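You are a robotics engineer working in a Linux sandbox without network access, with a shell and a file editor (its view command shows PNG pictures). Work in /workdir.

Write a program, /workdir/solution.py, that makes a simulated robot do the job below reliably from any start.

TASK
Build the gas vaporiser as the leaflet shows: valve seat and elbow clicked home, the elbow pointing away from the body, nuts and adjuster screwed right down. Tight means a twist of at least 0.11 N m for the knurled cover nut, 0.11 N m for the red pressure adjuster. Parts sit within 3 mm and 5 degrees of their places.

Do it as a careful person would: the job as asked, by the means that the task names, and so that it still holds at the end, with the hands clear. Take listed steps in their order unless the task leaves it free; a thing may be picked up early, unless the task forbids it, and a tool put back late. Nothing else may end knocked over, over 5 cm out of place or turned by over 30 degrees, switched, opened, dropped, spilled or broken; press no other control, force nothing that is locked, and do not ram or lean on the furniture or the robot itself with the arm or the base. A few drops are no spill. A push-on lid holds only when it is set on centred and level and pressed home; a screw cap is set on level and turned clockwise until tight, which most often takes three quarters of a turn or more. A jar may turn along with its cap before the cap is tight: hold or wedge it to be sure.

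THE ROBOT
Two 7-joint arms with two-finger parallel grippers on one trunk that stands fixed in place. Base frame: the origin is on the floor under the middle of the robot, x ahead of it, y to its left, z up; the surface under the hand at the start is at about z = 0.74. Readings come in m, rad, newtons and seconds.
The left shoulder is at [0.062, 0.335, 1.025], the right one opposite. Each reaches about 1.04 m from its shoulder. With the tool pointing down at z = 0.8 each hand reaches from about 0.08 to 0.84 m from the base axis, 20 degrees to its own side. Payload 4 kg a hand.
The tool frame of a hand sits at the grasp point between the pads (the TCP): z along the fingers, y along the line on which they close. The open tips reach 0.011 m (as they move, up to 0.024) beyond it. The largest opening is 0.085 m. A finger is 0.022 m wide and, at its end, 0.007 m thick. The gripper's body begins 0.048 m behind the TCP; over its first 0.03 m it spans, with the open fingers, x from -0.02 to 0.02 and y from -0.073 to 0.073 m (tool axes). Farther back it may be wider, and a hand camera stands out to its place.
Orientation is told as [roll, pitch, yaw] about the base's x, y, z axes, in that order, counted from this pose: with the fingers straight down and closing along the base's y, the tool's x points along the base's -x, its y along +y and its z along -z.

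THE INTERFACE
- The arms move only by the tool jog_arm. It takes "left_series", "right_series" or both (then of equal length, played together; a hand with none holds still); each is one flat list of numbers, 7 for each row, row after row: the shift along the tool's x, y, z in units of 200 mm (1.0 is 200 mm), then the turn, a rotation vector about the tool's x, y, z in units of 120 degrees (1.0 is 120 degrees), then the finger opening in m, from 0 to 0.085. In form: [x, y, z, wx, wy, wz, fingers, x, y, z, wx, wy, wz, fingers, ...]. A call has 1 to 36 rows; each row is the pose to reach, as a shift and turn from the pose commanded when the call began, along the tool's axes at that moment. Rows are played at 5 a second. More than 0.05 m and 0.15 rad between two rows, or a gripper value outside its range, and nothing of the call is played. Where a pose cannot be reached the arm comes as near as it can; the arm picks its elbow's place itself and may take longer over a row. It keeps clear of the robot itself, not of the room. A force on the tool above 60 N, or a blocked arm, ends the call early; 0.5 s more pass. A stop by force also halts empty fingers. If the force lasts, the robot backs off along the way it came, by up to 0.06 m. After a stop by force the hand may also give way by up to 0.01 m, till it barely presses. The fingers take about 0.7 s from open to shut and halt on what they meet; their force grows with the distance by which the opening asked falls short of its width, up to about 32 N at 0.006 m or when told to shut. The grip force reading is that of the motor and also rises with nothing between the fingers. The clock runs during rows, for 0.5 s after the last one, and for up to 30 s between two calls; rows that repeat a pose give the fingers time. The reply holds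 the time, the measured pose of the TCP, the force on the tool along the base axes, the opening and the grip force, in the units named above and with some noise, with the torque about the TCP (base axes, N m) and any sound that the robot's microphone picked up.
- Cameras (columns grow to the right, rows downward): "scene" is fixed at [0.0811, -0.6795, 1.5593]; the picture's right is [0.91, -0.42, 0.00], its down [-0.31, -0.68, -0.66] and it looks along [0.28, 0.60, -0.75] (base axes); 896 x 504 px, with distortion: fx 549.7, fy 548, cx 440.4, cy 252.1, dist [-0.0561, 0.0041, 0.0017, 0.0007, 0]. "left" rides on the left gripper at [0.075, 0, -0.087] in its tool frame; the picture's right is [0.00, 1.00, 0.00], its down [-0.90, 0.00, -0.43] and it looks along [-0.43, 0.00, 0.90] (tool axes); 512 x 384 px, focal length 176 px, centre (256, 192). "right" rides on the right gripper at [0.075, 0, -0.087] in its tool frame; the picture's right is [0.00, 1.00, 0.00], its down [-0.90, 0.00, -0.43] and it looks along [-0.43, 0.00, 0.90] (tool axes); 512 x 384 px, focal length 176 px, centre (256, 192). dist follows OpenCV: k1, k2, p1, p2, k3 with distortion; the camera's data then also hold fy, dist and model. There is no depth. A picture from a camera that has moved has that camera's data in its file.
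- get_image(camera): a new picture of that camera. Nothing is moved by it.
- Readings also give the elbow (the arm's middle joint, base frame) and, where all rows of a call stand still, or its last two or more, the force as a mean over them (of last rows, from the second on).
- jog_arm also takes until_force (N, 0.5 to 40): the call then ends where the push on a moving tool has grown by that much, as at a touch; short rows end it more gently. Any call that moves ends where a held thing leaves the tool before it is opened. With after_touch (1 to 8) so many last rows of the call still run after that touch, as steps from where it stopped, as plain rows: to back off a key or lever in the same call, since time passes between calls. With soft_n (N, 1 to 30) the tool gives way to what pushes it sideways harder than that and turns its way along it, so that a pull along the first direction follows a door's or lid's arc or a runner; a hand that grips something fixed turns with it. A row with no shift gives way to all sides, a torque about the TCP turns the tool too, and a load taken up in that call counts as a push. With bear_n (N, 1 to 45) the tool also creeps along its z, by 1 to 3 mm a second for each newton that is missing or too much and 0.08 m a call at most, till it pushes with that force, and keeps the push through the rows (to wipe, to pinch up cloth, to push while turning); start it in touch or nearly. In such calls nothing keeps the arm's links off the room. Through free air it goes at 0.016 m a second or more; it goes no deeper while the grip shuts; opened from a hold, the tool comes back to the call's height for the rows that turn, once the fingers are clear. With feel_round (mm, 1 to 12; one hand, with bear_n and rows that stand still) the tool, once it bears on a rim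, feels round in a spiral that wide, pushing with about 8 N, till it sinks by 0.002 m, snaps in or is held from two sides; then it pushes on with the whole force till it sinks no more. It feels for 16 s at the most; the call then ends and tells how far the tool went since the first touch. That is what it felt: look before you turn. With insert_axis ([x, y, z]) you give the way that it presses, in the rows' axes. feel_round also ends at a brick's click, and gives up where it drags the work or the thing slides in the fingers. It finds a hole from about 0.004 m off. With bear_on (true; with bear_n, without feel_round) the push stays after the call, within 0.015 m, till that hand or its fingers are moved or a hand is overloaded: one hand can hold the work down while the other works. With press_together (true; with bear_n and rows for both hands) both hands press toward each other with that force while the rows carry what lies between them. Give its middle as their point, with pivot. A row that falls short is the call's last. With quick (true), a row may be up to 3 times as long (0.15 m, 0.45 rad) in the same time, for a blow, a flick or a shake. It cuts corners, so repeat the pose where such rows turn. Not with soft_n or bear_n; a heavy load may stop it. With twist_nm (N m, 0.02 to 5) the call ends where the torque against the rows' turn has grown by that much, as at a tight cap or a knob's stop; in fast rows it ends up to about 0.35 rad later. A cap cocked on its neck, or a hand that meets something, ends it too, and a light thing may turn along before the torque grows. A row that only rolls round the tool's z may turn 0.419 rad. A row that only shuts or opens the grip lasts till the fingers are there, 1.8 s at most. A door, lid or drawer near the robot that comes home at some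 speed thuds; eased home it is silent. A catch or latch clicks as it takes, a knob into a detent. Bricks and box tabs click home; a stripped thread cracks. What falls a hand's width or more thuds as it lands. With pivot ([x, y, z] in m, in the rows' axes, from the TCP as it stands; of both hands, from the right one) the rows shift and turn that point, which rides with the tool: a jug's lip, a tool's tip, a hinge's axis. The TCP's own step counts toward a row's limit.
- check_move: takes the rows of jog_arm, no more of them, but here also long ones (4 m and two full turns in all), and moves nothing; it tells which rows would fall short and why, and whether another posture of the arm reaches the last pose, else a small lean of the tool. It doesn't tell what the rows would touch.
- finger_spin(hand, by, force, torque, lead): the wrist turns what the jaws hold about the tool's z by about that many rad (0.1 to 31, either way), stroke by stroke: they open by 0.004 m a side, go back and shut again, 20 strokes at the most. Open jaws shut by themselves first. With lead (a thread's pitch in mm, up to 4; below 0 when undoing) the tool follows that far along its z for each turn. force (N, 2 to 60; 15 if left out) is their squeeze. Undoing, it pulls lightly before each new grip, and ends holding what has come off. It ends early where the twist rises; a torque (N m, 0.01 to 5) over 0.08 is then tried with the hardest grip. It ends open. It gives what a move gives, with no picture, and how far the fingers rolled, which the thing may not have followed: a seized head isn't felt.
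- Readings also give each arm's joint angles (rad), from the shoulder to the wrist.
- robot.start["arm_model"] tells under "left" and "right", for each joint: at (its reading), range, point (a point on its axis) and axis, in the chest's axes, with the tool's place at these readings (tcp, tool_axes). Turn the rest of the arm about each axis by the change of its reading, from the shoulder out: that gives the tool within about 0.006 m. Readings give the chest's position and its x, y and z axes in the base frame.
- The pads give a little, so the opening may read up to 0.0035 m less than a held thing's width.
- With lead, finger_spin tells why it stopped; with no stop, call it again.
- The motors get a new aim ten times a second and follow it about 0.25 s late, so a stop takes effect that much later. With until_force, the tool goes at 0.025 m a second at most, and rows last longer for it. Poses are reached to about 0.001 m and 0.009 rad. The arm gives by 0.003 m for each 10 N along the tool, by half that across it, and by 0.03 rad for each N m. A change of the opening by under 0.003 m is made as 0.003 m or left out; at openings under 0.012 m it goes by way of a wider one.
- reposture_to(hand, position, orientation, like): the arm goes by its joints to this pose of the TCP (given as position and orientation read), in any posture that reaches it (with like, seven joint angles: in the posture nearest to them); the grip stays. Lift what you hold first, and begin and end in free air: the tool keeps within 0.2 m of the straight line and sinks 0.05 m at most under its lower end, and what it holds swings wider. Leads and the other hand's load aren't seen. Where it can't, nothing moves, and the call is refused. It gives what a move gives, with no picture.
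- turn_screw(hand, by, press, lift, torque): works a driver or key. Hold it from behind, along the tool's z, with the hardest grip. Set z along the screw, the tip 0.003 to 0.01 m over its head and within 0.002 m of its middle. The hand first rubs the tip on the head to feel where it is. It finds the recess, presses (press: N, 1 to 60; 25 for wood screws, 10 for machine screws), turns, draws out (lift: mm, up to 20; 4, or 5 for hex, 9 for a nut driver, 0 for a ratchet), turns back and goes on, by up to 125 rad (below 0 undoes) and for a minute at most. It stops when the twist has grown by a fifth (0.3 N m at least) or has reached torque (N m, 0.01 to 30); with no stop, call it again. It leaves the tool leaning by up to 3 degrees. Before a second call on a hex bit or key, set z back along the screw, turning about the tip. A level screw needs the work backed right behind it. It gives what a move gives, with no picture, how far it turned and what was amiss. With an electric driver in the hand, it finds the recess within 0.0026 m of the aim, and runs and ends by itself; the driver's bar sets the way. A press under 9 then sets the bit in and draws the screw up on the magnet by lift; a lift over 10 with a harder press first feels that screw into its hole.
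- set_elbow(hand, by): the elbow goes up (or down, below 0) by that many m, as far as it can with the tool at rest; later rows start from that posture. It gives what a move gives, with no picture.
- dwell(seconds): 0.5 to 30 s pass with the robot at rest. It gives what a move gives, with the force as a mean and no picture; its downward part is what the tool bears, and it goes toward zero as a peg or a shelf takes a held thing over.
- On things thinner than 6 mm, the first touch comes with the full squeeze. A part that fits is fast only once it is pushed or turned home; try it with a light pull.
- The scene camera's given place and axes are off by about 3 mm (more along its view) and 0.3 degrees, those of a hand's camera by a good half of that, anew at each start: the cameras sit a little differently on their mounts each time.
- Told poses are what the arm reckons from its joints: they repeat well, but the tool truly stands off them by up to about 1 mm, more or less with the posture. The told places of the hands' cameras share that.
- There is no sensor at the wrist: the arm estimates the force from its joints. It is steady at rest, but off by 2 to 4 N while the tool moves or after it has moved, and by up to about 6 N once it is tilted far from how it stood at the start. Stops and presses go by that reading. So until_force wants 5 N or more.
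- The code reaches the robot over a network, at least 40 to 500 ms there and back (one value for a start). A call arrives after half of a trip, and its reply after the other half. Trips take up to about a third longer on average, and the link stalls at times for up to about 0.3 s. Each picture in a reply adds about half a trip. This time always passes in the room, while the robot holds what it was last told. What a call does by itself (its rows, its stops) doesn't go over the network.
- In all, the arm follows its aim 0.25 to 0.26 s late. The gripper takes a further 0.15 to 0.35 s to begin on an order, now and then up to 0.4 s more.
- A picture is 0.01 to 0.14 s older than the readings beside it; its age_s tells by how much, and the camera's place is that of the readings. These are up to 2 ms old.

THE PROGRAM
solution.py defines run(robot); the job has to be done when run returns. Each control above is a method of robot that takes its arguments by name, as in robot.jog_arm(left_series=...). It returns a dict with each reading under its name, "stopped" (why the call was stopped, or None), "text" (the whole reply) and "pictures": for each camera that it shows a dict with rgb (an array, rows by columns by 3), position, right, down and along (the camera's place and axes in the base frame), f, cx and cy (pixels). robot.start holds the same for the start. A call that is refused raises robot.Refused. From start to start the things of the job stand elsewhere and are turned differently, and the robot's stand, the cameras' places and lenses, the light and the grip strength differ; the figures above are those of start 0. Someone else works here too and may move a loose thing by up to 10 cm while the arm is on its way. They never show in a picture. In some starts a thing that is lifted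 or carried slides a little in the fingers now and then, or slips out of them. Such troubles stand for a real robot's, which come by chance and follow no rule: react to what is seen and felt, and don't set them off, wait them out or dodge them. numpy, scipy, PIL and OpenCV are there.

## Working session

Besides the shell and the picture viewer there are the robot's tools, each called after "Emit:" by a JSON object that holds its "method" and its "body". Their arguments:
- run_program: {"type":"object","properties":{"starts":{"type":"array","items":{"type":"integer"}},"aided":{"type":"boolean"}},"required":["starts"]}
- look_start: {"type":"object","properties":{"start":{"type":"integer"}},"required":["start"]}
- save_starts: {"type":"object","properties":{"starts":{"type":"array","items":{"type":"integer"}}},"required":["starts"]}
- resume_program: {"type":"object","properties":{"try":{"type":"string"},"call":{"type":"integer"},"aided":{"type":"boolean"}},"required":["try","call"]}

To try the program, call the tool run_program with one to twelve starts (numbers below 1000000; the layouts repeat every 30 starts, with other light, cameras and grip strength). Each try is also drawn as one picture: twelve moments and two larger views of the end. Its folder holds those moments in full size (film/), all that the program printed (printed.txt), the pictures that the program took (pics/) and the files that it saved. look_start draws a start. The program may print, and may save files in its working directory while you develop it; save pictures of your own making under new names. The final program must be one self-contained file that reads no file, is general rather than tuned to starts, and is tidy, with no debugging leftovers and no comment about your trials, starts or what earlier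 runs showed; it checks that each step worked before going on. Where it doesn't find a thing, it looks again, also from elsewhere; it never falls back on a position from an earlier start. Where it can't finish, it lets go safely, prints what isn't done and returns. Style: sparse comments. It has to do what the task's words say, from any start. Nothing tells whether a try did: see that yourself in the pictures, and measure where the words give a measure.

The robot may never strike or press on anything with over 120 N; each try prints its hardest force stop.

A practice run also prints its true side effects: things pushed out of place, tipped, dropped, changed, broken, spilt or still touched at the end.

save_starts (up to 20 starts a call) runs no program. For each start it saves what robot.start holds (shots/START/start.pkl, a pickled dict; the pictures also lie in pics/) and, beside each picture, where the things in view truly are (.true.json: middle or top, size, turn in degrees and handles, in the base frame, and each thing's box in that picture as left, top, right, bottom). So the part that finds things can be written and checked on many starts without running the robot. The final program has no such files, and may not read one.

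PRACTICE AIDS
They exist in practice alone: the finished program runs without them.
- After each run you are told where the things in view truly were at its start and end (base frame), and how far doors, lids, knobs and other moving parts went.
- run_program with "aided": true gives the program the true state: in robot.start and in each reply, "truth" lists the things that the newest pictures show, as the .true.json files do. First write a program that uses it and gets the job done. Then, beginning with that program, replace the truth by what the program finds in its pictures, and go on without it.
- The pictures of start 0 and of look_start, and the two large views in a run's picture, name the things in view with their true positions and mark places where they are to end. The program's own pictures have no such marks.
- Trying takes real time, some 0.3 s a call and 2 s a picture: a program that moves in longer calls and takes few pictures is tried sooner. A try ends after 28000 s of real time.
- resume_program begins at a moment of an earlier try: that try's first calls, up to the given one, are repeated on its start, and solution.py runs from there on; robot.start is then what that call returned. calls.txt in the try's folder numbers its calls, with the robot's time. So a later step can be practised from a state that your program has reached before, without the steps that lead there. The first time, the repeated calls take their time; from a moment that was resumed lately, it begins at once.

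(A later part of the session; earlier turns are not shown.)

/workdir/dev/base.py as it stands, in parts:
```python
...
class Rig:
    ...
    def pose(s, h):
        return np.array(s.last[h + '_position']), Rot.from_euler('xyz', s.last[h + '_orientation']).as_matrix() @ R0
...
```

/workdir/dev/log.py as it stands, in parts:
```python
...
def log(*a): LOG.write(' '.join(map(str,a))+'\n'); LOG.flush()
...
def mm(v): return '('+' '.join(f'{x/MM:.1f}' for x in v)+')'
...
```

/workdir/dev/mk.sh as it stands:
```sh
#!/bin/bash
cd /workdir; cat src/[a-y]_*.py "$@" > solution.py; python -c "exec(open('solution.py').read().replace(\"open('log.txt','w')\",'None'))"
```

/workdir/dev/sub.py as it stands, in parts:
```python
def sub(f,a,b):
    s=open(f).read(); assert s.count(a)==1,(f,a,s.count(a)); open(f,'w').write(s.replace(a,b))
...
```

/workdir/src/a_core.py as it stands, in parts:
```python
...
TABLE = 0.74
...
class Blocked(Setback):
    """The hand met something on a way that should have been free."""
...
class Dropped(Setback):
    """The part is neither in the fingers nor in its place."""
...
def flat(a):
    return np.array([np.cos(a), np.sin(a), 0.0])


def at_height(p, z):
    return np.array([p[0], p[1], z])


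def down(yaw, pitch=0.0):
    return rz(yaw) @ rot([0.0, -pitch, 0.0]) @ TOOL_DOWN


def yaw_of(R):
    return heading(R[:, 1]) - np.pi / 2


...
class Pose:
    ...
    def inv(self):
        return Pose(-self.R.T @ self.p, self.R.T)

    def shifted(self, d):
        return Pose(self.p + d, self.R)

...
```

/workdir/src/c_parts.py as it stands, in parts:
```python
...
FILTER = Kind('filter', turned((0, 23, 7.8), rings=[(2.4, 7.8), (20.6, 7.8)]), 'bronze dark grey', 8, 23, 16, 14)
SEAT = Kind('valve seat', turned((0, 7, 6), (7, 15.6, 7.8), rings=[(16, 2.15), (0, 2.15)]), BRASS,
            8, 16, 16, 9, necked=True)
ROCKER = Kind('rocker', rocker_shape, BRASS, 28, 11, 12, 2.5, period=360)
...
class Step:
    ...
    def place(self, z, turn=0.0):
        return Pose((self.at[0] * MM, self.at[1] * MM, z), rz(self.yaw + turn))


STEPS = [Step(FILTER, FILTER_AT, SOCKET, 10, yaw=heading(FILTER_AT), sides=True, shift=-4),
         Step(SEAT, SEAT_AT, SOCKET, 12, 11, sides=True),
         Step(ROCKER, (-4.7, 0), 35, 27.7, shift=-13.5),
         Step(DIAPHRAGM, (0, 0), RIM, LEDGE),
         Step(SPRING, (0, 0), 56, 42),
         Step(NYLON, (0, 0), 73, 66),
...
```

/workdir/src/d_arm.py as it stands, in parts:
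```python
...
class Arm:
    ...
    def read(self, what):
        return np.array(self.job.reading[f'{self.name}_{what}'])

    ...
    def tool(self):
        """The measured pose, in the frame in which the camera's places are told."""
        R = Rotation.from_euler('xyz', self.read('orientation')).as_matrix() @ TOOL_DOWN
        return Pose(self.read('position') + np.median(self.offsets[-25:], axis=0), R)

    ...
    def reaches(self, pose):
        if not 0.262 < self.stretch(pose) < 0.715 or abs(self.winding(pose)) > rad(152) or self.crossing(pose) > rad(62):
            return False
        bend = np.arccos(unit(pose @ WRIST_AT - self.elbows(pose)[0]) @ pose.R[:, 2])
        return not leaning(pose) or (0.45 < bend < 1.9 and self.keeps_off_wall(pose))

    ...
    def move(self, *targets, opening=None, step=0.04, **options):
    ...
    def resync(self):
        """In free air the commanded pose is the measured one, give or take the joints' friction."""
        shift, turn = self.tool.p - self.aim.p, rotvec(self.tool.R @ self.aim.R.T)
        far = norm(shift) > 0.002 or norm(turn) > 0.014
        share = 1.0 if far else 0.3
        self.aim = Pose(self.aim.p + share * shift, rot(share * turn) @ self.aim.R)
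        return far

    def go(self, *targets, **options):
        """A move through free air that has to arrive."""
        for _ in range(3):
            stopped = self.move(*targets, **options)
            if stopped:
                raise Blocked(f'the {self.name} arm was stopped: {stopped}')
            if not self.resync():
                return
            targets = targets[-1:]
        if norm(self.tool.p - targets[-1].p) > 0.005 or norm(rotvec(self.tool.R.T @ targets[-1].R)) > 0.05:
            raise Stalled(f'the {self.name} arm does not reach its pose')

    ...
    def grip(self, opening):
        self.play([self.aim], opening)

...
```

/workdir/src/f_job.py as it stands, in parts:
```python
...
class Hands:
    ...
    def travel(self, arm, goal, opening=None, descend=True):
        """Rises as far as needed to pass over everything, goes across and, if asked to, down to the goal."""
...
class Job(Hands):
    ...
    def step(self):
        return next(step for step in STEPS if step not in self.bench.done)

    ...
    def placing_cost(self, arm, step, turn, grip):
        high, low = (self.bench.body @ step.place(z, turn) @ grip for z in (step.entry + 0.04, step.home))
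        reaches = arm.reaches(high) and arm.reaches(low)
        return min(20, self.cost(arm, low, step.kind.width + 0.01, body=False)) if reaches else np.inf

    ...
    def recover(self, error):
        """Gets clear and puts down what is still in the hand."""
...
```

```bash
cd /workdir && sed -n 421,819p src/f_job.py
```

```text
        self.hold = None  # how the present step's part was taken
        self.seat = None  # the tool's pose on the body once the present step's part is in
        self.lost = None  # where the present step's part was dropped, till it is found
        self.shaken, self.redone, self.turns = False, set(), 0.0

    @property
    def step(self):
        return next(step for step in STEPS if step not in self.bench.done)

    def plan(self, step, thing, arms):
        """The easiest way to take a standing part straight to its place: the arm, its pose and that pose on the part."""
        kind, options = step.kind, []
        for arm in arms:
            for side in (0, np.pi):
                grip = Pose((step.shift, 0, kind.tips + tip_reach(kind.width)), down(side))
                first, grasp = min(((self.cost(arm, pose, kind.width + 0.016, thing.original), pose) for pose in
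                                    (thing.pose @ Pose((0, 0, 0), rz(turn)) @ grip for turn in kind.turns)),
                                   key=lambda option: option[0])
                then = min(self.placing_cost(arm, step, turn, grip) for turn in step.turns)
                options.append((first + then + 0.4 * (arm is not self.active), arm, grasp, grip))
        best = min(options, key=lambda option: option[0])
        return best[1:] if best[0] < np.inf else (None, None, None)

    def placing_cost(self, arm, step, turn, grip):
        high, low = (self.bench.body @ step.place(z, turn) @ grip for z in (step.entry + 0.04, step.home))
        reaches = arm.reaches(high) and arm.reaches(low)
        return min(20, self.cost(arm, low, step.kind.width + 0.01, body=False)) if reaches else np.inf

    def recover_stray(self, step, around):
        """Looks from three sides for a part that does not lie plainly on the table, and puts it there."""
        bench, kind, thing = self.bench, step.kind, None
        for _ in range(2):
            arm = self.nearest_arm(around)
            pictures = [Patches(self.look_down(arm, around + 0.045 * flat(a) + 0.03 * flat(yaw_of(arm.aim.R) + np.pi),
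                                               0.19 + kind.radius / 2, opening=0.085)) for a in rad([0, 120, 240])]
            bench.body = self.fit_body(pictures[0].view) or bench.find_body(pictures, 0.6) or bench.body
            thing = bench.find_stray(pictures, kind, around, bench.body @ step.place(step.rest)) or thing
            if thing is None or norm(thing.p - around) < 0.04:
                break
            around = thing.p
        if thing:
            self.lost = around if self.lost is None else self.lost
            bench.things = [other for other in bench.things
                            if other.kind is not kind or norm(other.p - thing.p) > kind.radius + 0.005] + [thing]
            try:
                self.retrieve(thing)
            finally:
                bench.forget(thing)
        self.lost = None
        return thing

    def account_for(self, step):
        """After a drop, finds the part again, and takes back the steps whose parts it has knocked off."""
        bench, kind = self.bench, step.kind
        if self.lost is not None:
            arm, self.last_seen = self.nearest_arm(self.lost), self.lost
            bench.dropped.add(kind)
            known = [thing.p for thing in bench.things]
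            bench.notice(Patches(self.look_down(arm, self.lost, 0.2, opening=0.085)))
            if not any(thing.kind is kind and thing.score > (0.7 if kind.rim else 0.45)
                       and all(norm(thing.p - p) > 0.005 for p in known) for thing in bench.things):
                self.recover_stray(step, self.lost)
            self.lost = None
        if self.shaken and bench.done and bench.done[-1].kind in (ROCKER, SPRING, NYLON):
            last = bench.done[-1]
            self.find_body(self.active)
            if not self.sits(self.active, last):
                self.lost = bench.body.p
                bench.done.pop()
                raise Setback(f'the {last.kind.name} was knocked out of its place')
        self.shaken = False

    def fetch(self, step):
        """Ends with the step's part upright in a hand that reaches its place."""
        bench, kind = self.bench, step.kind
        for _ in range(10):
            known = self.seek(kind)
            if known is None:
                places = [self.last_seen] * int(norm(self.last_seen - bench.body.p) > 0.05) + [bench.body.p]
                if any(self.recover_stray(step, p) for p in places + [big.p for big in bench.things if big.kind.rim]):
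                    continue
                if kind in bench.dropped and norm(self.last_seen - bench.body.p) < 0.12:
                    self.pull_body(self.last_seen)
                raise Setback(f'the {kind.name} was not found')
            if known.posture == 'upright':
                planned, grasp, _ = self.plan(step, known, self.arms)
                arm = planned or self.nearest_arm(known.p)
            else:
                planned, grasp, arm = None, None, self.arm_to_turn(known)
            thing = self.inspect(arm, known, grasp and yaw_of(grasp.R))
            if thing is None:
                bench.missed.append(known.p)
                if kind in bench.dropped:
                    self.recover_stray(step, known.p)
                continue
            if self.misses > 1:
                self.misses = 0
                self.retrieve(thing)
                continue
            if kind is ELBOW and thing.posture == 'upright' and shows_bore(thing.view, thing.pose):
                thing.flip()
            if kind is ROCKER and kind in bench.dropped and shows_underside(thing.view, thing.pose):
                thing.flip()
            _, grasp, grip = self.plan(step, thing, [arm]) if thing.posture == 'upright' else (None, None, None)
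            if grasp and kind.necked and kind in bench.dropped and self.upside_down(arm, thing, grasp):
                thing.flip()
            if thing.posture != 'upright':
                self.turn_up(self.arm_to_turn(thing), thing)
            elif grasp:
                hold = self.take(arm, thing, grasp)
                if kind not in (COVER, ELBOW):
                    hold.pose.R = grip.R.T
                hold.pose.p[1] = 0
                hold.pose.p[1] = self.in_hand(arm, arm.look())[1]
                return arm
            elif planned or not self.plan(step, thing, self.arms)[0]:
                self.relocate(arm, thing, lambda there: self.plan(step, there, self.arms)[0])
        raise Setback(f'the {kind.name} could not be taken')

    def line_up(self, arm, step):
        """Brings the held part over its place; returns the tool's pose with the part about to enter."""
        bench, grip = self.bench, arm.hold.pose.inv()
        for _ in range(3):
            turn = min(step.turns, key=lambda turn: self.placing_cost(arm, step, turn, grip))
            self.in_hand(arm, self.find_body(arm, yaw_of((bench.body @ step.place(0, turn) @ grip).R)))
            if self.placing_cost(arm, step, turn, grip) == np.inf:
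                raise Setback(f'the place of the {step.kind.name} is out of reach')
            goal = bench.body @ step.place(step.entry + 0.0025, turn) @ grip
            self.travel(arm, goal, descend=False)
            view = arm.look()
            self.in_hand(arm, view)
            body, score = fit([view], bench.shape, bench.body, [1e-3, 1e-3, 0, 0, 0, 0.005])
            if len(view.outline(bench.shape, body)[0]) < 20 or (score > 0.25 and norm(body.p - bench.body.p) < 0.0025):
                return goal
        raise Setback('the body does not stay in its place')

    def lower(self, arm, step, goal, feel_round):
        """Lowers the held part from a pose till it bears; returns how far it stays above its place."""
        def height():
            return (arm.tool @ arm.hold.pose.p)[2] - TABLE - step.rest

        arm.settle(goal, arm.hold.pose.p)
        arm.feel(arm.aim.shifted(-(height() + 0.005) * EZ), step=0.001)
        for options in ({}, {'feel_round': 2})[:1 + feel_round]:
            if height() > 0.0015:
                arm.bear(9, **options)
        above = height()
        arm.ease()
        return above

    def insert(self, arm, step):
        """Puts the held part into its place. If it catches, feels round, and then tries rings of spots."""
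        for radius, spots in ((0, 0), (0.0009, 6), (0.0017, 10)):
            goal = self.line_up(arm, step)
            over = arm.aim
            shifts = [np.zeros(3)] + [radius * flat(2 * np.pi * i / spots) for i in range(spots)]
            for shift in () if arm.feel(goal.shifted(0.004 * EZ)) else shifts:
                above = self.lower(arm, step, goal.shifted(shift), not spots)
                if abs(above) < 0.0022:
                    return
                arm.go(Pose(at_height(arm.aim.p, goal.p[2] + 0.004), arm.aim.R), step=0.01)
                if not 0 < above < step.entry - step.rest + 0.002:
                    break
            arm.go(Pose(at_height(arm.aim.p, over.p[2]), arm.aim.R), step=0.01)
        self.shaken = True
        raise Setback(f'the {step.kind.name} does not go in')

    def sits(self, arm, step):
        """Whether a picture from where the hand is, or else one from above, shows the part in its place."""
        bench, done = self.bench, self.bench.done
        bench.done = done if step in done else done + [step]
        try:
            for look in [arm.look] * (step.kind is not COVER) + [lambda: self.find_body(arm)]:
                view = look()
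                bench.body = self.fit_body(view) or bench.body
                place = bench.body @ step.place(step.rest)
                pose, score = fit([view], step.kind.shape, place, [1e-3, 1e-3, 0, 0, 0, 0.03 * bool(step.kind.period)])
                if score > 0.25 and norm(pose.p - place.p) < 0.0025 and abs(wrap(pose.yaw - place.yaw)) < rad(4):
                    if step.kind is NYLON:
                        return not shows_bare_spring(view, place)
                    return step.kind is not COVER or shows_spring_seat(view, place)
            return False
        finally:
            bench.done = done

    def regrip(self, arm, step):
        """Shuts the fingers on the inserted part again."""
        if arm.opening < 0.003 < arm.width:
            arm.release(0.006)
        self.find_body(arm, yaw_of((self.bench.body @ self.seat).R))
        width = self.close_on(arm, self.bench.body @ self.seat, step.kind.width + 0.006)
        if abs(width - step.kind.width) > 0.003:
            raise Dropped(f'the {step.kind.name} is not in its place', arm.tool.p)

    def misalignment(self, arm, step):
        """The angle by which the inserted part is turned from its place; None if it is not seen there."""
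        bench, shape = self.bench, step.kind.shape
        self.find_body(arm)
        view = self.look_down(arm, bench.body @ (0.8 * step.place(0).p), 0.2)
        bench.body = self.fit_body(view, 0.6) or bench.body
        place = bench.body @ step.place(step.rest)
        pose, _ = search(view, shape, place, 0.002, rad(np.arange(-90, 91, 2)))
        pose, score = fit([view], shape, pose, [1e-3, 1e-3, 0, 0, 0, 0.05], (2, 1.5, 1.5))
        return wrap(pose.yaw - place.yaw) if score > 0.4 else None

    def align(self, arm, step):
        """Turns the inserted part till it points the right way; once it has clicked, it no longer turns."""
        for _ in range(4):
            error = self.misalignment(arm, step)
            if error is None or abs(error) < rad(2):
                return
            self.regrip(arm, step)
            arm.move(pivoted(arm.aim.p, rz(-np.clip(error, -0.35, 0.35))) @ arm.aim)
            arm.release(0.005)
            arm.rise(0.04)

    def holds_fast(self, arm, step):
        """Tries the inserted part with a light pull, and keeps the fingers shut on it."""
        self.regrip(arm, step)
        start = arm.aim
        fast = arm.feel(start.shifted(0.005 * EZ), 6, 0.001)
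        arm.move(start)
        return fast

    def take_out(self, arm, step, why):
        arm.hold, self.seat, self.shaken = self.hold, None, True
        arm.rise(step.entry - step.rest + 0.005)
        raise Setback(f'the {step.kind.name} {why}')

    def fell_in(self, arm, step):
        """Whether a part that slipped out over its place has come to rest there; if so, takes it again."""
        miss = (self.bench.body @ step.place(step.rest)).p - arm.tool @ self.hold.pose.p
        seat, arm.hold = self.bench.body.inv() @ arm.tool.shifted(miss), None
        if norm(miss[:2]) > 0.006:
            return False
        arm.rise(0.04)
        try:
            if not self.sits(arm, step):
                return False
        except Setback:
            return False
        self.seat = seat
        self.regrip(arm, step)
        return True

    def put_in(self, step):
        """Brings a part to its place. A threaded one stays between the jaws; any other is let go and checked."""
        self.account_for(step)
        arm = self.fetch(step)
        self.clicks, self.turns, self.hold = 0, 0.0, arm.hold
        try:
            self.insert(arm, step)
            self.seat = self.bench.body.inv() @ arm.tool
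        except Dropped:
            if not self.fell_in(arm, step):
                raise
        if step.lead:
            return
        arm.release(0.008 if step.kind.rim else 0.005)
        arm.rise(0.04)
        if step.kind is ELBOW and not self.clicks:
            self.align(arm, step)
        if not self.sits(arm, step) and step not in self.redone:
            self.redone.add(step)
            self.regrip(arm, step)
            if not self.clicks:
                self.take_out(arm, step, 'does not sit right')
            arm.release(0.005)
            arm.rise(0.04)

    def click_home(self, arm, step):
        """Presses on the part with shut fingers. If no click is heard, a light pull tells whether it holds."""
        top = self.bench.body @ step.place(step.rest + step.kind.height + tip_reach(0))
        press = min((top @ Pose((0, 0, 0), down(side)) for side in (0, np.pi)),
                    key=lambda pose: self.cost(arm, pose, 0, body=False) + abs(arm.winding(pose) - arm.winding(arm.aim)))
        self.travel(arm, press, 0, descend=False)
        arm.grip(0)
        arm.feel(press.shifted(-0.008 * EZ), 6, 0.002)
        if abs(arm.tool.p[2] - press.p[2]) < 0.004:
            for force in (32, 40, 45):
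                arm.bear(force)
                if self.clicks:
                    break
            arm.ease()
        arm.rise(0.04)
        if not self.clicks:
            if not self.holds_fast(arm, step):
                self.take_out(arm, step, 'did not click')
            arm.release(0.005)
            arm.rise(0.04)

    def tighten(self, arm, step):
        """Gives the thread a last turn while pressing the body to the table, then tries the twist."""
        arm.grip(0)
        arm.bear(8)
        arm.play([arm.aim @ Pose((0, 0, 0), rz(rad(a))) for a in (0, 3, 6, 9, 12, 12)], bear_n=8)
        arm.ease()
        arm.grip(step.kind.width + 0.008)
        return arm.spin(0.2, 0.13, step.lead)[1] and arm.width > step.kind.width / 2

    def screw_down(self, arm, step):
        """Runs the thread down two turns at a time, the hand going down with it, till it is tight."""
        travel = (step.rest - step.home) / MM / step.lead
        limit, doubts = max(self.turns, travel) + 4, 0
        if arm.opening > 0 or arm.width < step.kind.width / 2:
            self.regrip(arm, step)
        while self.turns < limit and doubts < 3:
            rolled, seated = arm.spin(4 * np.pi, 0.08, step.lead)
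            self.turns += max(0.25, rolled / (2 * np.pi))
            self.seat.p[2] = step.rest + self.hold.pose.p[2] - 0.7 * step.lead * MM * min(self.turns, travel)
            if arm.width < step.kind.width / 2 or (seated and self.turns < travel - 2.5):
                doubts += 1
                self.regrip(arm, step)
                continue
            arm.go(Pose(at_height(arm.aim.p, TABLE + self.seat.p[2]), down(yaw_of(arm.aim.R))))
            if seated and self.tighten(arm, step):
                return arm.rise(0.04)
        if not self.holds_fast(arm, step):
            self.take_out(arm, step, 'does not take the thread')
        raise Setback(f'the {step.kind.name} does not come down tight')

    def install(self):
        step = self.step
        if self.seat is None:
            self.put_in(step)
        if step.lead:
            self.screw_down(self.active, step)
        elif step.clicks:
            self.click_home(self.active, step)
        self.bench.done.append(step)
        self.seat = None

    def recover(self, error):
        """Gets clear and puts down what is still in the hand."""
        arm = self.active
        if isinstance(error, Dropped):
            arm.hold, self.seat, self.lost = None, None, error.where
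            self.shaken |= norm(self.lost - self.bench.body.p) < 0.08 + self.step.kind.radius
        if not arm.hold and arm.tool.p[2] < TABLE + 0.14:
            if arm.opening < 0.003 < arm.width:
                arm.grip(arm.width + 0.006)
            arm.move(arm.aim.shifted(0.05 * EZ), step=0.02)
            arm.resync()
        if isinstance(error, Stalled):
            self.park(arm)
        if arm.hold:
            self.lost = None
            try:
                self.put_aside(arm)
            except Blocked:
                self.lost = at_height(arm.tool.p, TABLE)
                arm.release(0.008)
                raise

    def attempt(self, action):
        error = None
        for _ in range(10):
            try:
                if error and self.active:
                    self.recover(error)
                return action()
            except Setback as setback:
                print(f'Trying again: {setback}')
                error = setback
        raise error

    def prepare(self):
        for arm in self.arms:
            arm.repose(arm.parking)
        self.active = None
        self.survey()
        for arm in self.arms[::-1]:
            self.calibrate(arm)

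    def build(self):
        self.attempt(self.prepare)
        for _ in range(2 * len(STEPS)):
            self.attempt(self.install)
            if len(self.bench.done) == len(STEPS):
                return
        raise Setback('parts keep coming out of their places')

    def stand_clear(self):
        arm = self.active
        for action in (lambda: self.recover(None), lambda: arm.hold and arm.release(0.008), lambda: self.park(arm)):
            try:
                action()
            except Setback as setback:
                print(setback)


def run(robot):
    job = Job(robot)
    try:
        job.build()
    except Setback as error:
        print('Not done:', ', '.join(step.kind.name for step in STEPS if step not in job.bench.done), f'({error})')
    if job.active:
        job.stand_clear()
```

```bash
cd /workdir && cat runs/035_start206/printed.txt | cut -c1-200; awk '{printf "%s:%s:%s ", $1,$2,substr($4,1,3)} NR==330{exit}' runs/035_start206/calls.txt | fold -w 4000; echo; ls runs/035_start206/pics/*.png | head -100 | xargs -n1 basename | tr '\n' ' '
```

```text
Trying again: the left arm was stopped: stopped in row 1 (left hand): the held thing left the tool; the commanded pose is now the measured one
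Trying again: the fingers missed the valve seat
Trying again: the diaphragm has slid in the fingers
Trying again: the spring has slid in the fingers
1:2.9:rep 2:6.2:rep 3:7.8:jog 4:8.0:get 5:10.2:jog 6:10.5:get 7:12.7:jog 8:12.9:get 9:16.3:jog 10:19.4:jog 11:19.8:get 12:22.2:jog 13:22.4:get 14:24.6:jog 15:24.9:get 16:56.7:jog 17:60.1:jog 18:60.4:get 19:63.9:jog 20:64.2:get 21:67.9:jog 22:68.1:get 23:71.8:jog 24:72.1:get 25:79.1:jog 26:82.1:jog 27:82.3:get 28:86.3:jog 29:86.6:get 30:90.3:jog 31:90.5:get 32:94.2:jog 33:94.5:get 34:99.8:jog 35:100.1:get 36:104.8:jog 37:106.0:jog 38:108.7:jog 39:110.3:jog 40:111.5:jog 41:111.7:get 42:113.3:jog 43:116.6:jog 44:116.9:get 45:118.1:jog 46:119.5:jog 47:119.7:get 48:122.7:jog 49:124.0:jog 50:125.4:jog 51:129.4:jog 52:131.1:jog 53:132.4:jog 54:132.7:get 55:134.1:jog 56:136.6:jog 57:136.9:get 58:142.5:jog 59:143.7:jog 60:146.6:jog 61:148.0:jog 62:149.2:jog 63:149.4:get 64:150.7:jog 65:154.3:jog 66:154.5:get 67:155.9:jog 68:156.5:jog 69:157.8:jog 70:161.2:jog 71:161.5:get 72:169.0:jog 73:169.3:get 74:178.3:jog 75:181.9:jog 76:184.7:jog 77:184.9:get 78:192.8:jog 79:194.6:jog 80:194.8:get 81:203.5:jog 82:205.0:jog 83:205.3:get 84:220.3:jog 85:222.5:jog 86:222.8:get 87:230.9:jog 88:231.1:get 89:238.6:jog 90:238.8:get 91:248.8:jog 92:249.0:get 93:256.7:jog 94:257.9:jog 95:258.2:get 96:264.5:jog 97:267.3:jog 98:269.8:jog 99:270.1:get 100:282.6:jog 101:283.9:jog 102:284.2:get 103:291.5:jog 104:293.3:jog 105:293.6:get 106:301.3:jog 107:303.0:jog 108:303.3:get 109:314.4:jog 110:316.6:jog 111:317.0:get 112:321.8:jog 113:322.1:get 114:333.0:jog 115:333.2:get 116:341.5:jog 117:345.0:jog 118:345.3:get 119:353.0:jog 120:356.4:jog 121:356.6:get 122:363.2:jog 123:364.6:jog 124:364.9:get 125:368.6:jog 126:370.1:jog 127:370.4:get 128:380.7:jog 129:382.7:jog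 130:382.9:get 131:394.9:jog 132:396.4:jog 133:396.7:get 134:404.6:jog 135:404.9:get 136:412.2:jog 137:415.0:jog 138:417.4:jog 139:417.6:get 140:427.1:jog 141:427.4:get 142:436.8:jog 143:437.1:get 144:448.0:jog 145:448.2:get 146:452.7:jog 147:452.9:get 148:458.9:jog 149:459.2:get 150:472.4:jog 151:472.6:get 152:479.2:jog 153:479.5:get 154:486.1:jog 155:486.4:get 156:493.2:jog 157:493.5:get 158:503.5:jog 159:503.7:get 160:513.5:jog 161:513.8:get 162:521.6:jog 163:524.5:jog 164:524.8:get 165:533.8:jog 166:534.1:get 167:548.4:jog 168:548.6:get 169:558.5:jog 170:558.8:get 171:569.7:jog 172:569.9:get 173:575.7:jog 174:576.0:get 175:583.8:jog 176:584.1:get 177:593.5:jog 178:593.8:get 179:597.2:jog 180:597.4:get 181:603.2:jog 182:603.5:get 183:609.6:jog 184:613.2:jog 185:613.5:get 186:615.3:jog 187:615.5:get 188:617.5:jog 189:617.8:get 190:635.8:jog 191:636.1:get 192:637.8:jog 193:638.0:get 194:639.8:jog 195:640.1:get 196:661.9:jog 197:666.5:jog 198:669.8:jog 199:671.1:jog 200:672.9:jog 201:673.1:get 202:674.7:jog 203:676.3:jog 204:677.7:jog 205:681.3:jog 206:682.7:jog 207:684.1:jog 208:685.7:jog 209:686.0:get 210:689.2:jog 211:693.2:jog 212:696.1:jog 213:696.4:get 214:699.4:jog 215:700.5:jog 216:700.8:get 217:701.5:che 218:703.4:jog 219:705.0:jog 220:708.2:jog 221:709.8:jog 222:711.1:jog 223:712.5:jog 224:713.6:jog 225:715.8:jog 226:716.0:get 227:721.8:jog 228:723.6:jog 229:723.9:get 230:724.5:che 231:726.4:jog 232:728.2:jog 233:729.9:jog 234:732.8:set 235:734.4:jog 236:737.7:jog 237:739.3:jog 238:740.5:jog 239:741.7:jog 240:743.5:jog 241:745.3:jog 242:747.1:jog 243:748.8:jog 244:750.4:jog 245:751.5:jog 246:754.8:jog 247:756.2:jog 248:757.6:jog 249:758.5:jog 250:760.3:jog 251:761.5:jog 252:761.8:get 253:766.4:jog 254:766.7:get 255:769.9:che 256:770.9:jog 257:772.6:jog 258:774.4:jog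 259:776.1:jog 260:777.9:jog 261:778.8:jog 262:782.0:jog 263:783.5:jog 264:784.7:jog 265:785.9:jog 266:787.6:jog 267:789.4:jog 268:790.8:jog 269:792.1:jog 270:795.4:jog 271:796.7:jog 272:798.1:jog 273:799.0:jog 274:801.0:jog 275:802.6:jog 276:802.8:get 277:807.5:jog 278:807.7:get 279:811.9:jog 280:813.1:jog 281:813.3:get 282:814.4:jog 283:817.4:jog 284:819.0:jog 285:820.1:jog 286:820.4:get 287:821.7:jog 288:823.4:jog 289:823.7:get 290:825.1:jog 291:825.3:get 292:827.9:jog 293:829.2:jog 294:831.3:jog 295:833.7:jog 296:834.8:jog 29
7:836.9:jog 298:838.3:jog 299:838.5:get 300:840.3:jog 301:841.3:jog 302:845.6:jog 303:848.0:jog 304:849.2:jog 305:850.5:jog 306:851.5:jog 307:856.8:jog 308:858.6:jog 309:858.9:get 310:864.5:jog 311:865.8:jog 312:868.9:jog 313:870.3:jog 314:871.5:jog 315:871.7:get 316:873.0:jog 317:878.2:jog 318:880.0:jog 319:880.2:get 320:881.6:jog 321:881.9:get 322:884.2:jog 323:885.5:jog 324:886.9:jog 325:890.2:jog 326:891.6:jog 327:892.9:jog 328:893.2:get 329:895.9:jog 330:896.1:get 
000_left.png 000_right.png 000_scene.png 005_right.png 007_right.png 010_right.png 014_left.png 016_left.png 019_left.png 023_right.png 026_right.png 028_right.png 031_right.png 035_left.png 038_left.png 040_left.png 043_left.png 046_left.png 053_left.png 057_left.png 061_left.png 070_left.png 073_left.png 080_left.png 084_left.png 090_left.png 092_left.png 097_right.png 101_right.png 105_right.png 109_left.png 111_left.png 114_left.png 116_left.png 120_left.png 124_right.png 128_right.png 131_right.png 135_right.png 138_left.png 141_left.png 143_left.png 147_left.png 150_right.png 154_right.png 157_right.png 161_right.png 164_right.png 167_right.png 171_left.png 174_left.png 176_left.png 178_left.png 181_left.png 183_left.png 185_left.png 188_left.png 190_left.png 192_left.png 194_left.png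 197_left.png 200_right.png 202_right.png 205_right.png 207_right.png 209_right.png 211_right.png 214_right.png 216_right.png 218_right.png 220_right.png 223_left.png 226_left.png 228_left.png 230_left.png 232_left.png 234_left.png 241_right.png 249_right.png 253_left.png 257_left.png 267_left.png 270_left.png 294_left.png 296_left.png 319_left.png 321_left.png 324_left.png 330_left.png 333_left.png 335_left.png 343_left.png 353_left.png 360_left.png 364_left.png 366_left.png 373_left.png 375_left.png 380_left.png 383_left.png 
```

View /workdir/runs/035_start206/film.png

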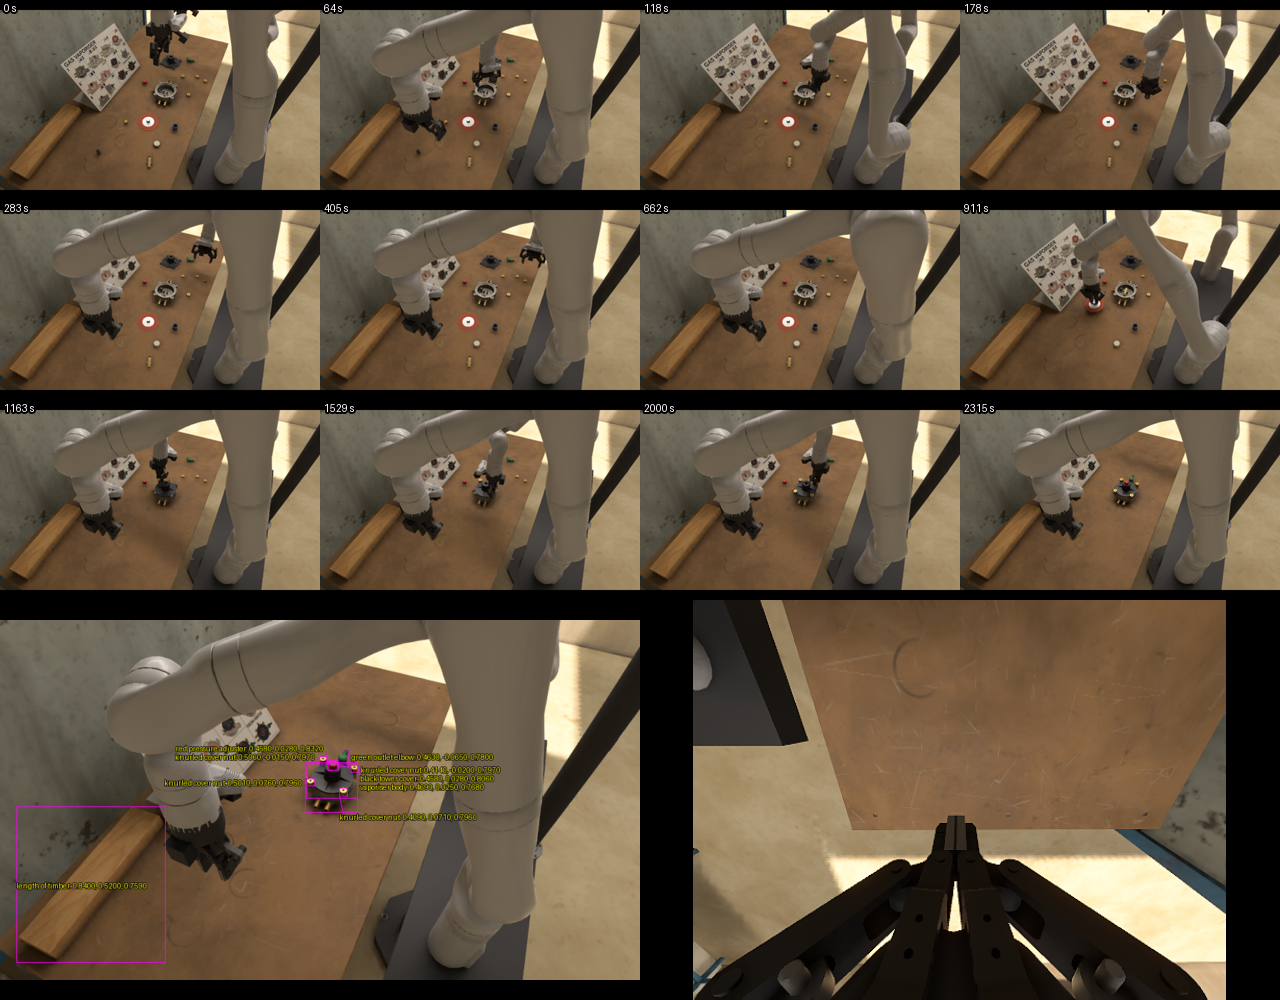

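```bash
cd /workdir && cat > /tmp/m.py <<'E'
import sys,cv2,numpy as np
r=sys.argv[1]; ims=[]
import glob
for n in sys.argv[2:]:
    f=glob.glob(f'/workdir/runs/{r}/pics/{int(n):03d}_*.png')[0]
    im=cv2.imread(f)[0:300,56:456].copy(); cv2.putText(im,n,(4,18),0,0.6,(255,255,255),2); ims.append(im)
while len(ims)%3: ims.append(ims[0]*0)
cv2.imwrite('/workdir/v/a.png',np.vstack([np.hstack(ims[i:i+3]) for i in range(0,len(ims),3)]))
E
cp /tmp/m.py dev/m.py; python dev/m.py 035_start206 70 73 80 84 90 92 207 218 223
```

```text
(no output)
```

View /workdir/v/a.png

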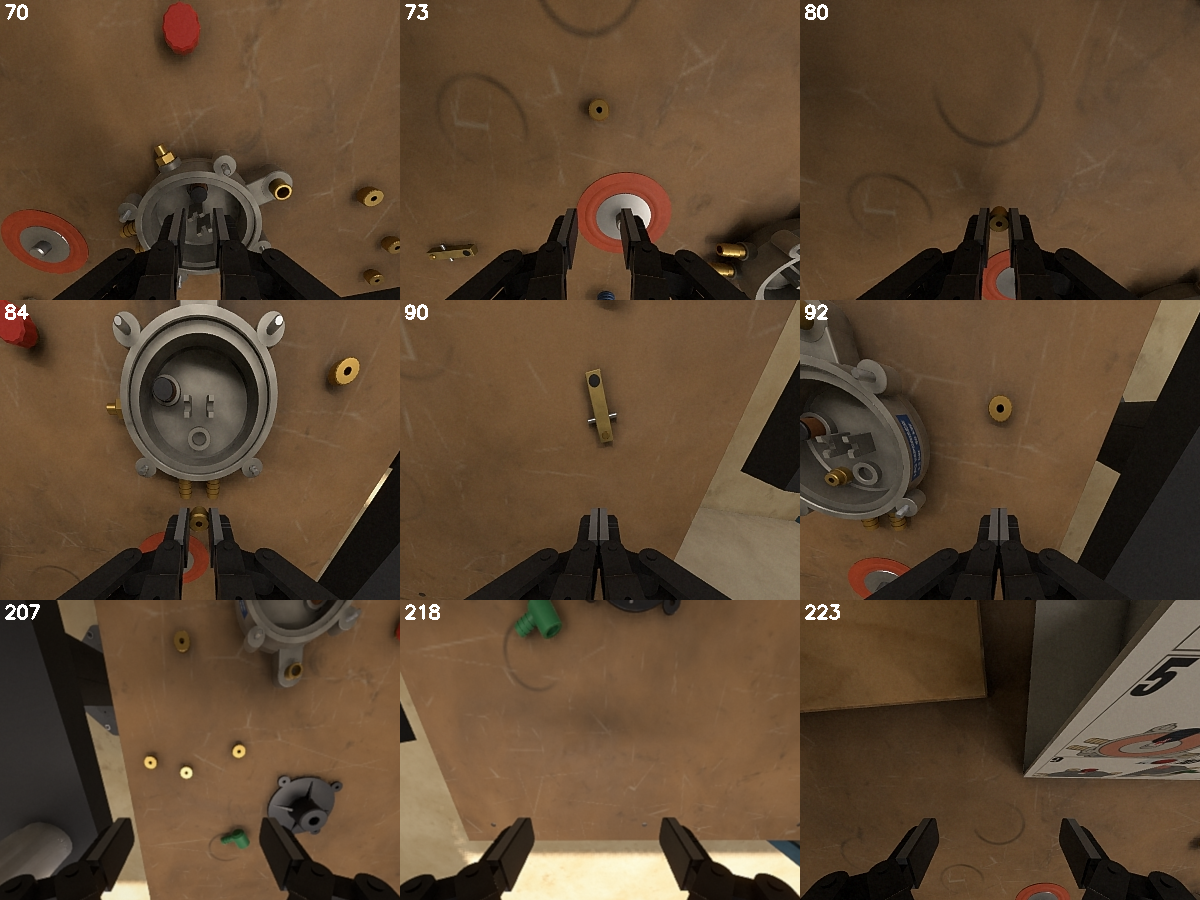

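```bash
cd /workdir && cat dev/x_drop.py; echo ------; cat dev/x_rock.py; echo ------; cat dev/quick.py; echo ------; cat dev/sub.py; echo -----; cat dev/tr.sh; wc -l dev/log.py; grep -n "^def \|^class \|^for \|^[A-Za-z_]* *=" dev/log.py | head -40; cat dev/off.py
```

```text
# forced drops near the body: one for each kind in DROP
DROP=dict(kinds=None,near=(0.05,0.10))
_insert=Job.insert; rng=np.random.default_rng()
dropped=set()
def insert(j,arm,step):
    if step not in dropped and (step.kind is not NUT or step.at in STUDS[::2]):
        dropped.add(step); b=j.bench
        for _ in range(30):
            r=rng.uniform(*DROP['near'])+0.5*step.kind.radius*bool(step.kind.rim); p=b.body.p+r*flat(rng.uniform(0,6.3))
            goal=Pose(at_height(p,TABLE+0.103),arm.aim.R)
            if arm.reaches(goal) and p[0]>0.36: break
        else: return _insert(j,arm,step)
        j.travel(arm,goal,descend=False); arm.hold,h=None,arm.hold; arm.grip(h.width+0.02); arm.grip(0); arm.hold=h
        u=tr(step.kind,p); log('NOTE forced drop at',mm(b.body.inv()@arm.tool.p))
        raise Dropped('forced',arm.tool.p)
    return _insert(j,arm,step)
Job.insert=insert
_attempt=Job.attempt
def attempt(j,action):
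    try: _attempt(j,action)
    except Setback as e:
        log('NOTE FAILED',j.step.kind.name,e)
        raise
Job.attempt=attempt
------
STEPS[:]=[STEPS[2]]
_insert=Job.insert; rng=np.random.default_rng(); N=[0]
def insert(j,arm,step):
    b=j.bench; T=[t for t in DEV['truth'] if 'rocker' in t['name']]
    log('NOTE held, true tilt',T and T[0].get('tilt',0))
    if N[0]<7:
        N[0]+=1
        for _ in range(200):
            p=np.array([rng.uniform(0.38,0.62),rng.uniform(-0.25,0.3),TABLE])
            goal=Pose(at_height(p,TABLE+0.12),down(yaw_of(arm.aim.R))@rot(rng.uniform(-0.6,0.6)*EX))
            if arm.reaches(goal) and j.cost(arm,goal)<3 and (b.free(p,0.02) or norm(p-b.body.p)<0.09): break
        j.travel(arm,goal,descend=False); arm.hold,h=None,arm.hold; arm.grip(h.width+0.02); arm.grip(0); arm.hold=h
        log('NOTE forced drop at',mm(b.body.inv()@arm.tool.p))
        arm.hold=None; arm.go(Pose(arm.aim.p,down(yaw_of(arm.aim.R)))); arm.hold=h
        raise Dropped('forced',arm.tool.p)
    return _insert(j,arm,step)
Job.insert=insert
def attempt(j,action):
    error=None; n=0
    while n<6:
        try:
            if error and j.active: j.recover(error)
            return action()
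        except Setback as s:
            log('Trying again:',s); error=s; n=0 if str(s)=='forced' else n+1
    raise error
Job.attempt=attempt
------
def short(self,arm,step):
    arm.spin(2.3,0.08,step.lead); arm.rise(0.04)
Job.screw_down=short
------
def sub(f,a,b):
    s=open(f).read(); assert s.count(a)==1,(f,a,s.count(a)); open(f,'w').write(s.replace(a,b))
def between(f,a,b,new):
    s=open(f).read(); assert s.count(a)==1,(f,a,s.count(a)); i=s.index(a); j=s.index(b,i) if b else len(s); open(f,'w').write(s[:i]+new+s[j:])
A,B,C,D,E,F=['/workdir/src/'+n for n in ('a_core.py','b_view.py','c_parts.py','d_arm.py','e_bench.py','f_job.py')]
-----
#!/bin/bash
# trace lines of a run between two times
awk -v a=$2 -v b=$3 '$2>=a && $2<=b' /workdir/runs/$1*/trace.txt | sed -E 's/ q\[[^]]*\]//; s/; the commanded pose is now the measured one//; s/the force on the tool changed by as much as was asked/touch/; s/jog_arm //; s/\{\} //; s/, /,/g' | cut -c1-${4:-200}
95 dev/log.py
5:LOG=open('log.txt','w')
6:def log(*a): LOG.write(' '.join(map(str,a))+'\n'); LOG.flush()
7:print=log
8:NAMES={'filter':'bronze filter thimble','valve seat':'brass valve seat','rocker':'valve rocker','diaphragm':'orange bossed diaphragm','spring':'blue main spring','spring seat':'nylon spring seat','cover':'black tower cover','nut':'knurled cover nut','adjuster':'red pressure adjuster','elbow':'green outlet elbow'}
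9:DEV=dict(n=0,truth=[],job=None,tag='')
10:def mm(v): return '('+' '.join(f'{x/MM:.1f}' for x in v)+')'
11:class Spy:
32:def tr(kind,p):
35:_look=Arm.look
36:def look(self):
42:_fit=fit
43:def fit(*a,**k):
45:def hook(cls,name,before=None,after=None):
56:def desc(t):
59:def begin(j): step=j.step; DEV['tag']=step.kind.name.replace(' ','_'); log(f"== {j.reading['time']} {step.kind.name}")
60:def strayed(b,r,c,pics,kind,around,place):
79:def felt(a,r,c,*x,**k):
82:def sat(j,r,c,a,step):
86:_init=Hands.__init__
87:def init(self,robot): _init(self,robot); DEV['job']=self
89:_run=run
90:def run(robot):
import sys,glob,pickle,json,re
sys.path.insert(0,'/workdir/dev')
for f in sorted(glob.glob('/workdir/src/[a-y]_*.py')): exec(open(f).read(),globals())
def pk(f,h,mount=None):
    d=pickle.load(open(f,'rb'))
    return View(d['pic'],Pose(*d['pose'][h]),d.get('w',{h:0.085})[h],np.zeros(6) if mount is None else mount)
def draw(view,shape,pose,r=50,size=400,gain=1.2,centre=None):
    s=size/2/r; u,v=view.project(pose.p if centre is None else centre)
    M=np.array([[s,0,-(u-r)*s],[0,s,-(v-r)*s]])
    im=np.clip(cv2.warpAffine(view.rgb[:,:,::-1],M,(size,size),flags=cv2.INTER_CUBIC)*float(gain),0,255).astype(np.uint8)
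    if shape:
        for q in (view.outline(shape,pose)[1]-[u-r,v-r])*s: cv2.circle(im,tuple(np.round(q*16).astype(int)),16,(255,0,255),-1,cv2.LINE_AA,4)
    return im
def grid(ims,n):
    ims=list(ims)
    while len(ims)%n: ims.append(np.zeros_like(ims[0]))
    return np.vstack([np.hstack(ims[i:i+n]) for i in range(0,len(ims),n)])
def tune(views,make,G,pose,sigma,ks=(3,2,2,1.5,1.5),fixed=()):
    from scipy.optimize import least_squares
    K=[k for k in G if k not in fixed]; x=np.array([G[k] for k in K],float); x0=x.copy()
    poses=pose if isinstance(pose,list) else [pose]*len(views)
    y=np.zeros(6); sg=np.array(sigma,float)
    def sh(x): return make({**G,**dict(zip(K,x))})
    for k in ks:
        obs=[]
        for v,p0 in zip(views,poses):
            p=p0@Pose(y[:3]*sg[:3],rot(y[3:]*sg[3:])); eye=p.inv()@v.camera.p
            P0,T=sh(x)(eye); P=p@P0; ok=v.sees(P); uv=v.project(P); t=v.project(P+1e-4*T@p.R.T)-uv; n=np.c_[t[:,1],-t[:,0]]/norm(t,axis=1)[:,None]
            off,c=v.edges(uv,n,k); ok&=c>0.05
            Jx=[]
            for i in range(len(x)):
                for e in (1e-3,-1e-3):
                    P1=sh(x+e*np.eye(len(x))[i])(eye)[0]
                    if len(P1)==len(P0): break
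                Jx.append((P1-P0)/e)
            obs.append((v,p0,P0[ok],np.array(Jx)[:,ok],(uv+n*off[:,None])[ok],n[ok]))
        def res(z):
            return np.concatenate([((v.project(p0@Pose(z[:3]*sg[:3],rot(z[3:6]*sg[3:]))@(P0+np.tensordot(z[6:]-x,J,1)))-q)*n).sum(1) for v,p0,P0,J,q,n in obs]+[z[:6]*0.3,(z[6:]-x0)*0.2])
        r=least_squares(res,np.r_[y,x],loss='cauchy',f_scale=k/4); y,x=r.x[:6],r.x[6:]
    print({k:round(float(a),2) for k,a in zip(K,x)},'res',np.median(abs(r.fun)).round(2),(y*sg*1e3).round(1))
    return sh(x),[p0@Pose(y[:3]*sg[:3],rot(y[3:]*sg[3:])) for p0 in poses]
def pv(f):
    d=pickle.load(open(f,'rb'))
    return View(d['pic'],d['w']['h'],d['mount'])
def lv(run,n):
    d=pickle.load(open(glob.glob(f'/workdir/runs/{run}*/views/{n:03d}.pkl')[0],'rb')); d['pic']['rgb']=cv2.imdecode(d['png'],1)
    v=View(d['pic'],d['w']['h'],d['mount']); v.d=d; v.n=n
    b=Bench(); b.done=[STEPS[i] for i in d['done']]; b.body=d['body'] and Pose(*d['body']); b.leaflet=d['leaflet'] and (Pose(*d['leaflet'][:2]),d['leaflet'][2]); v.b=b
    return v
KN={k.name:k for k in KINDS}
```

```bash
cd /workdir && cp -r src /tmp/src_bak7 && python - <<'E'
exec(open('dev/sub.py').read())
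sub(D,"""            stopped = self.move(*targets, **options)
            if stopped:
                raise Blocked(f'the {self.name} arm was stopped: {stopped}')
            if not self.resync():
                return
""","""            stopped = self.move(*targets, **options)
            if stopped and 'left the tool' not in stopped:
                raise Blocked(f'the {self.name} arm was stopped: {stopped}')
            if not stopped and not self.resync():
                return
""")
E
cat > dev/x_cham.py <<'E'
# forced drops into the open chamber
STEPS[:]=STEPS[:3]
_insert=Job.insert; rng=np.random.default_rng(); N={}; COUNT={FILTER:1,SEAT:4,ROCKER:3}
def insert(j,arm,step):
    b=j.bench
    if N.get(step,0)<COUNT[step.kind]:
        N[step]=N.get(step,0)+1
        turn=min(step.turns,key=lambda turn:j.placing_cost(arm,step,turn,arm.hold.pose.inv()))
        yaw=yaw_of((b.body@step.place(0,turn)@arm.hold.pose.inv()).R)
        for _ in range(200):
            p=b.body.p+0.045*np.sqrt(rng.uniform(0.15,1))*flat(rng.uniform(0,6.3))
            goal=Pose(at_height(p,TABLE+0.103),down(yaw+rng.uniform(-0.7,0.7)))
            goal=goal.shifted(at_height(goal.p-goal@arm.hold.pose.p,0))
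            if arm.reaches(goal): break
        j.travel(arm,goal,descend=False); arm.hold,h=None,arm.hold; arm.grip(h.width+0.02); arm.grip(0); arm.hold=h
        log('NOTE forced drop at',mm(b.body.inv()@p))
        raise Dropped('forced',arm.tool.p)
    return _insert(j,arm,step)
Job.insert=insert
def attempt(j,action):
    error=None; n=0
    while n<10:
        try:
            if error and j.active: j.recover(error)
            return action()
        except Setback as s:
            log('Trying again:',s); error=s; n=0 if str(s)=='forced' else n+1
    raise error
Job.attempt=attempt
E
sed -n 56,95p dev/log.py | cut -c1-260; bash dev/mk.sh dev/log.py dev/x_cham.py
```

```text
def desc(t):
    u=tr(t.kind,t.p)
    return f"{t.kind.name} {t.posture} {t.p[:2].round(3)} s{t.score:.2f} v{t.view.n}"+(f" err{mm(t.p[:2]-u['centre'][:2])} tilt{u['tilt']}" if u else '')
def begin(j): step=j.step; DEV['tag']=step.kind.name.replace(' ','_'); log(f"== {j.reading['time']} {step.kind.name}")
def strayed(b,r,c,pics,kind,around,place):
    DEV['strays']=DEV.get('strays',[])+[dict(views=[p.view.n for p in pics],kind=kind.name,around=around,place=(place.p,place.R),things=[(t.kind.name,t.posture,t.p,t.pose.p,t.pose.R,t.score) for t in b.things])]; pickle.dump(DEV['strays'],open('strays.pkl','wb
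    u=tr(kind,r.p if r else around)
    log('  NOTE stray',kind.name,f'v{pics[0].view.n}',r and f"s{r.score:.2f} at{mm(b.body.inv()@(r.pose@(0,0,kind.height/2)))} tilt{np.degrees(np.arccos(r.pose.R[2,2])):.0f}",u and f"truth{mm(b.body.inv()@np.array(u['centre']))} tilt{u['tilt']}")
hook(Bench,'find_stray',None,strayed)
hook(Hands,'retrieve',lambda j,*a:log('  NOTE retrieve'))
hook(Job,'install',begin)
hook(Hands,'pull_body',lambda j,*a:log('  NOTE pull_body'));hook(Hands,'unwind',lambda j,*a:log('  NOTE unwind'))
hook(Hands,'survey',None,lambda j,r,c:log('survey',j.reading['time'],j.bench.body and (j.bench.body.p[:2].round(3),round(np.degrees(j.bench.body.yaw))),j.bench.leaflet and (j.bench.leaflet[0].p[:2].round(3),round(j.bench.leaflet[1],2)),[f'{t.kind.name[-6:]} {t
hook(Hands,'calibrate',None,lambda j,r,c,a:log('cal',a.name,mm(a.mount[:3]),np.degrees(a.mount[3:]).round(2),round(DEV['fit'][1],2),mm(j.bench.body.p[:2])))
hook(Hands,'inspect',None,lambda j,r,c,a,t,*x:log('  inspect',a.name,desc(r) if isinstance(r,Thing) else f'{r} v{DEV["n"]} for {desc(t)}'))
hook(Hands,'in_hand',None,lambda j,r,c,a,v:log(f"    hand v{v.n} {mm(a.hold.pose.p)} d{r if isinstance(r,Exception) else mm(r)}"))
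hook(Hands,'fit_body',lambda j,v,*a:j.bench.body,lambda j,r,c,v,*a:log(f"    body v{v.n} d{mm(DEV['fit'][0].p-c.p)} {np.degrees(DEV['fit'][0].yaw-c.yaw):.1f} s{DEV['fit'][1]:.2f}"))
hook(Hands,'relocate',lambda j,*a:log('  relocate'))
hook(Hands,'turn_up',lambda j,*a:log('  turn_up'))
hook(Hands,'upside_down',None,lambda j,r,c,*a:log('  upside_down',r))
hook(Job,'fell_in',None,lambda j,r,c,*a:log('  NOTE fell_in',r))
hook(Job,'regrip',lambda j,*a:log('  regrip'))
hook(Hands,'set_down',lambda j,*a:log('  set_down'))
def felt(a,r,c,*x,**k):
    if a.hold and a.tool.p[2]>TABLE+0.035 and norm(a.tool.p[:2]-a.job.bench.body.p[:2])<0.1 and (r is not False or len(x)<2 and k): log('    foot',mm(a.job.bench.body.inv()@(a.tool@a.hold.pose.p)),r)
hook(Arm,'feel',None,felt); hook(Arm,'bear',None,felt)
def sat(j,r,c,a,step):
    place=j.bench.body@step.place(step.rest); u=tr(step.kind,place.p)
    log(f"  sits {r} v{DEV['n']} d{mm(DEV['fit'][0].p[:2]-place.p[:2])} {np.degrees(wrap(DEV['fit'][0].yaw-place.yaw)):.1f} s{DEV['fit'][1]:.2f}",u and f"truth {mm((j.bench.body.inv()@np.array(u['centre']))[:2])} foot {(u['foot_top_z'][0]-TABLE)/MM:.0f} tilt {
hook(Job,'sits',None,sat)
_init=Hands.__init__
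def init(self,robot): _init(self,robot); DEV['job']=self
Hands.__init__=init
_run=run
def run(robot):
    t=time.time()
    try: _run(Spy(robot))
    except Exception: log(traceback.format_exc())
    log('END',DEV['job'].reading['time'],'done',len(DEV['job'].bench.done),'real',round(time.time()-t))
hook(Job,'misalignment',None,lambda j,r,c,*a:log('  NOTE mis',r if isinstance(r,Exception) or r is None else round(np.degrees(r),1),round(DEV['fit'][1],2)))
```

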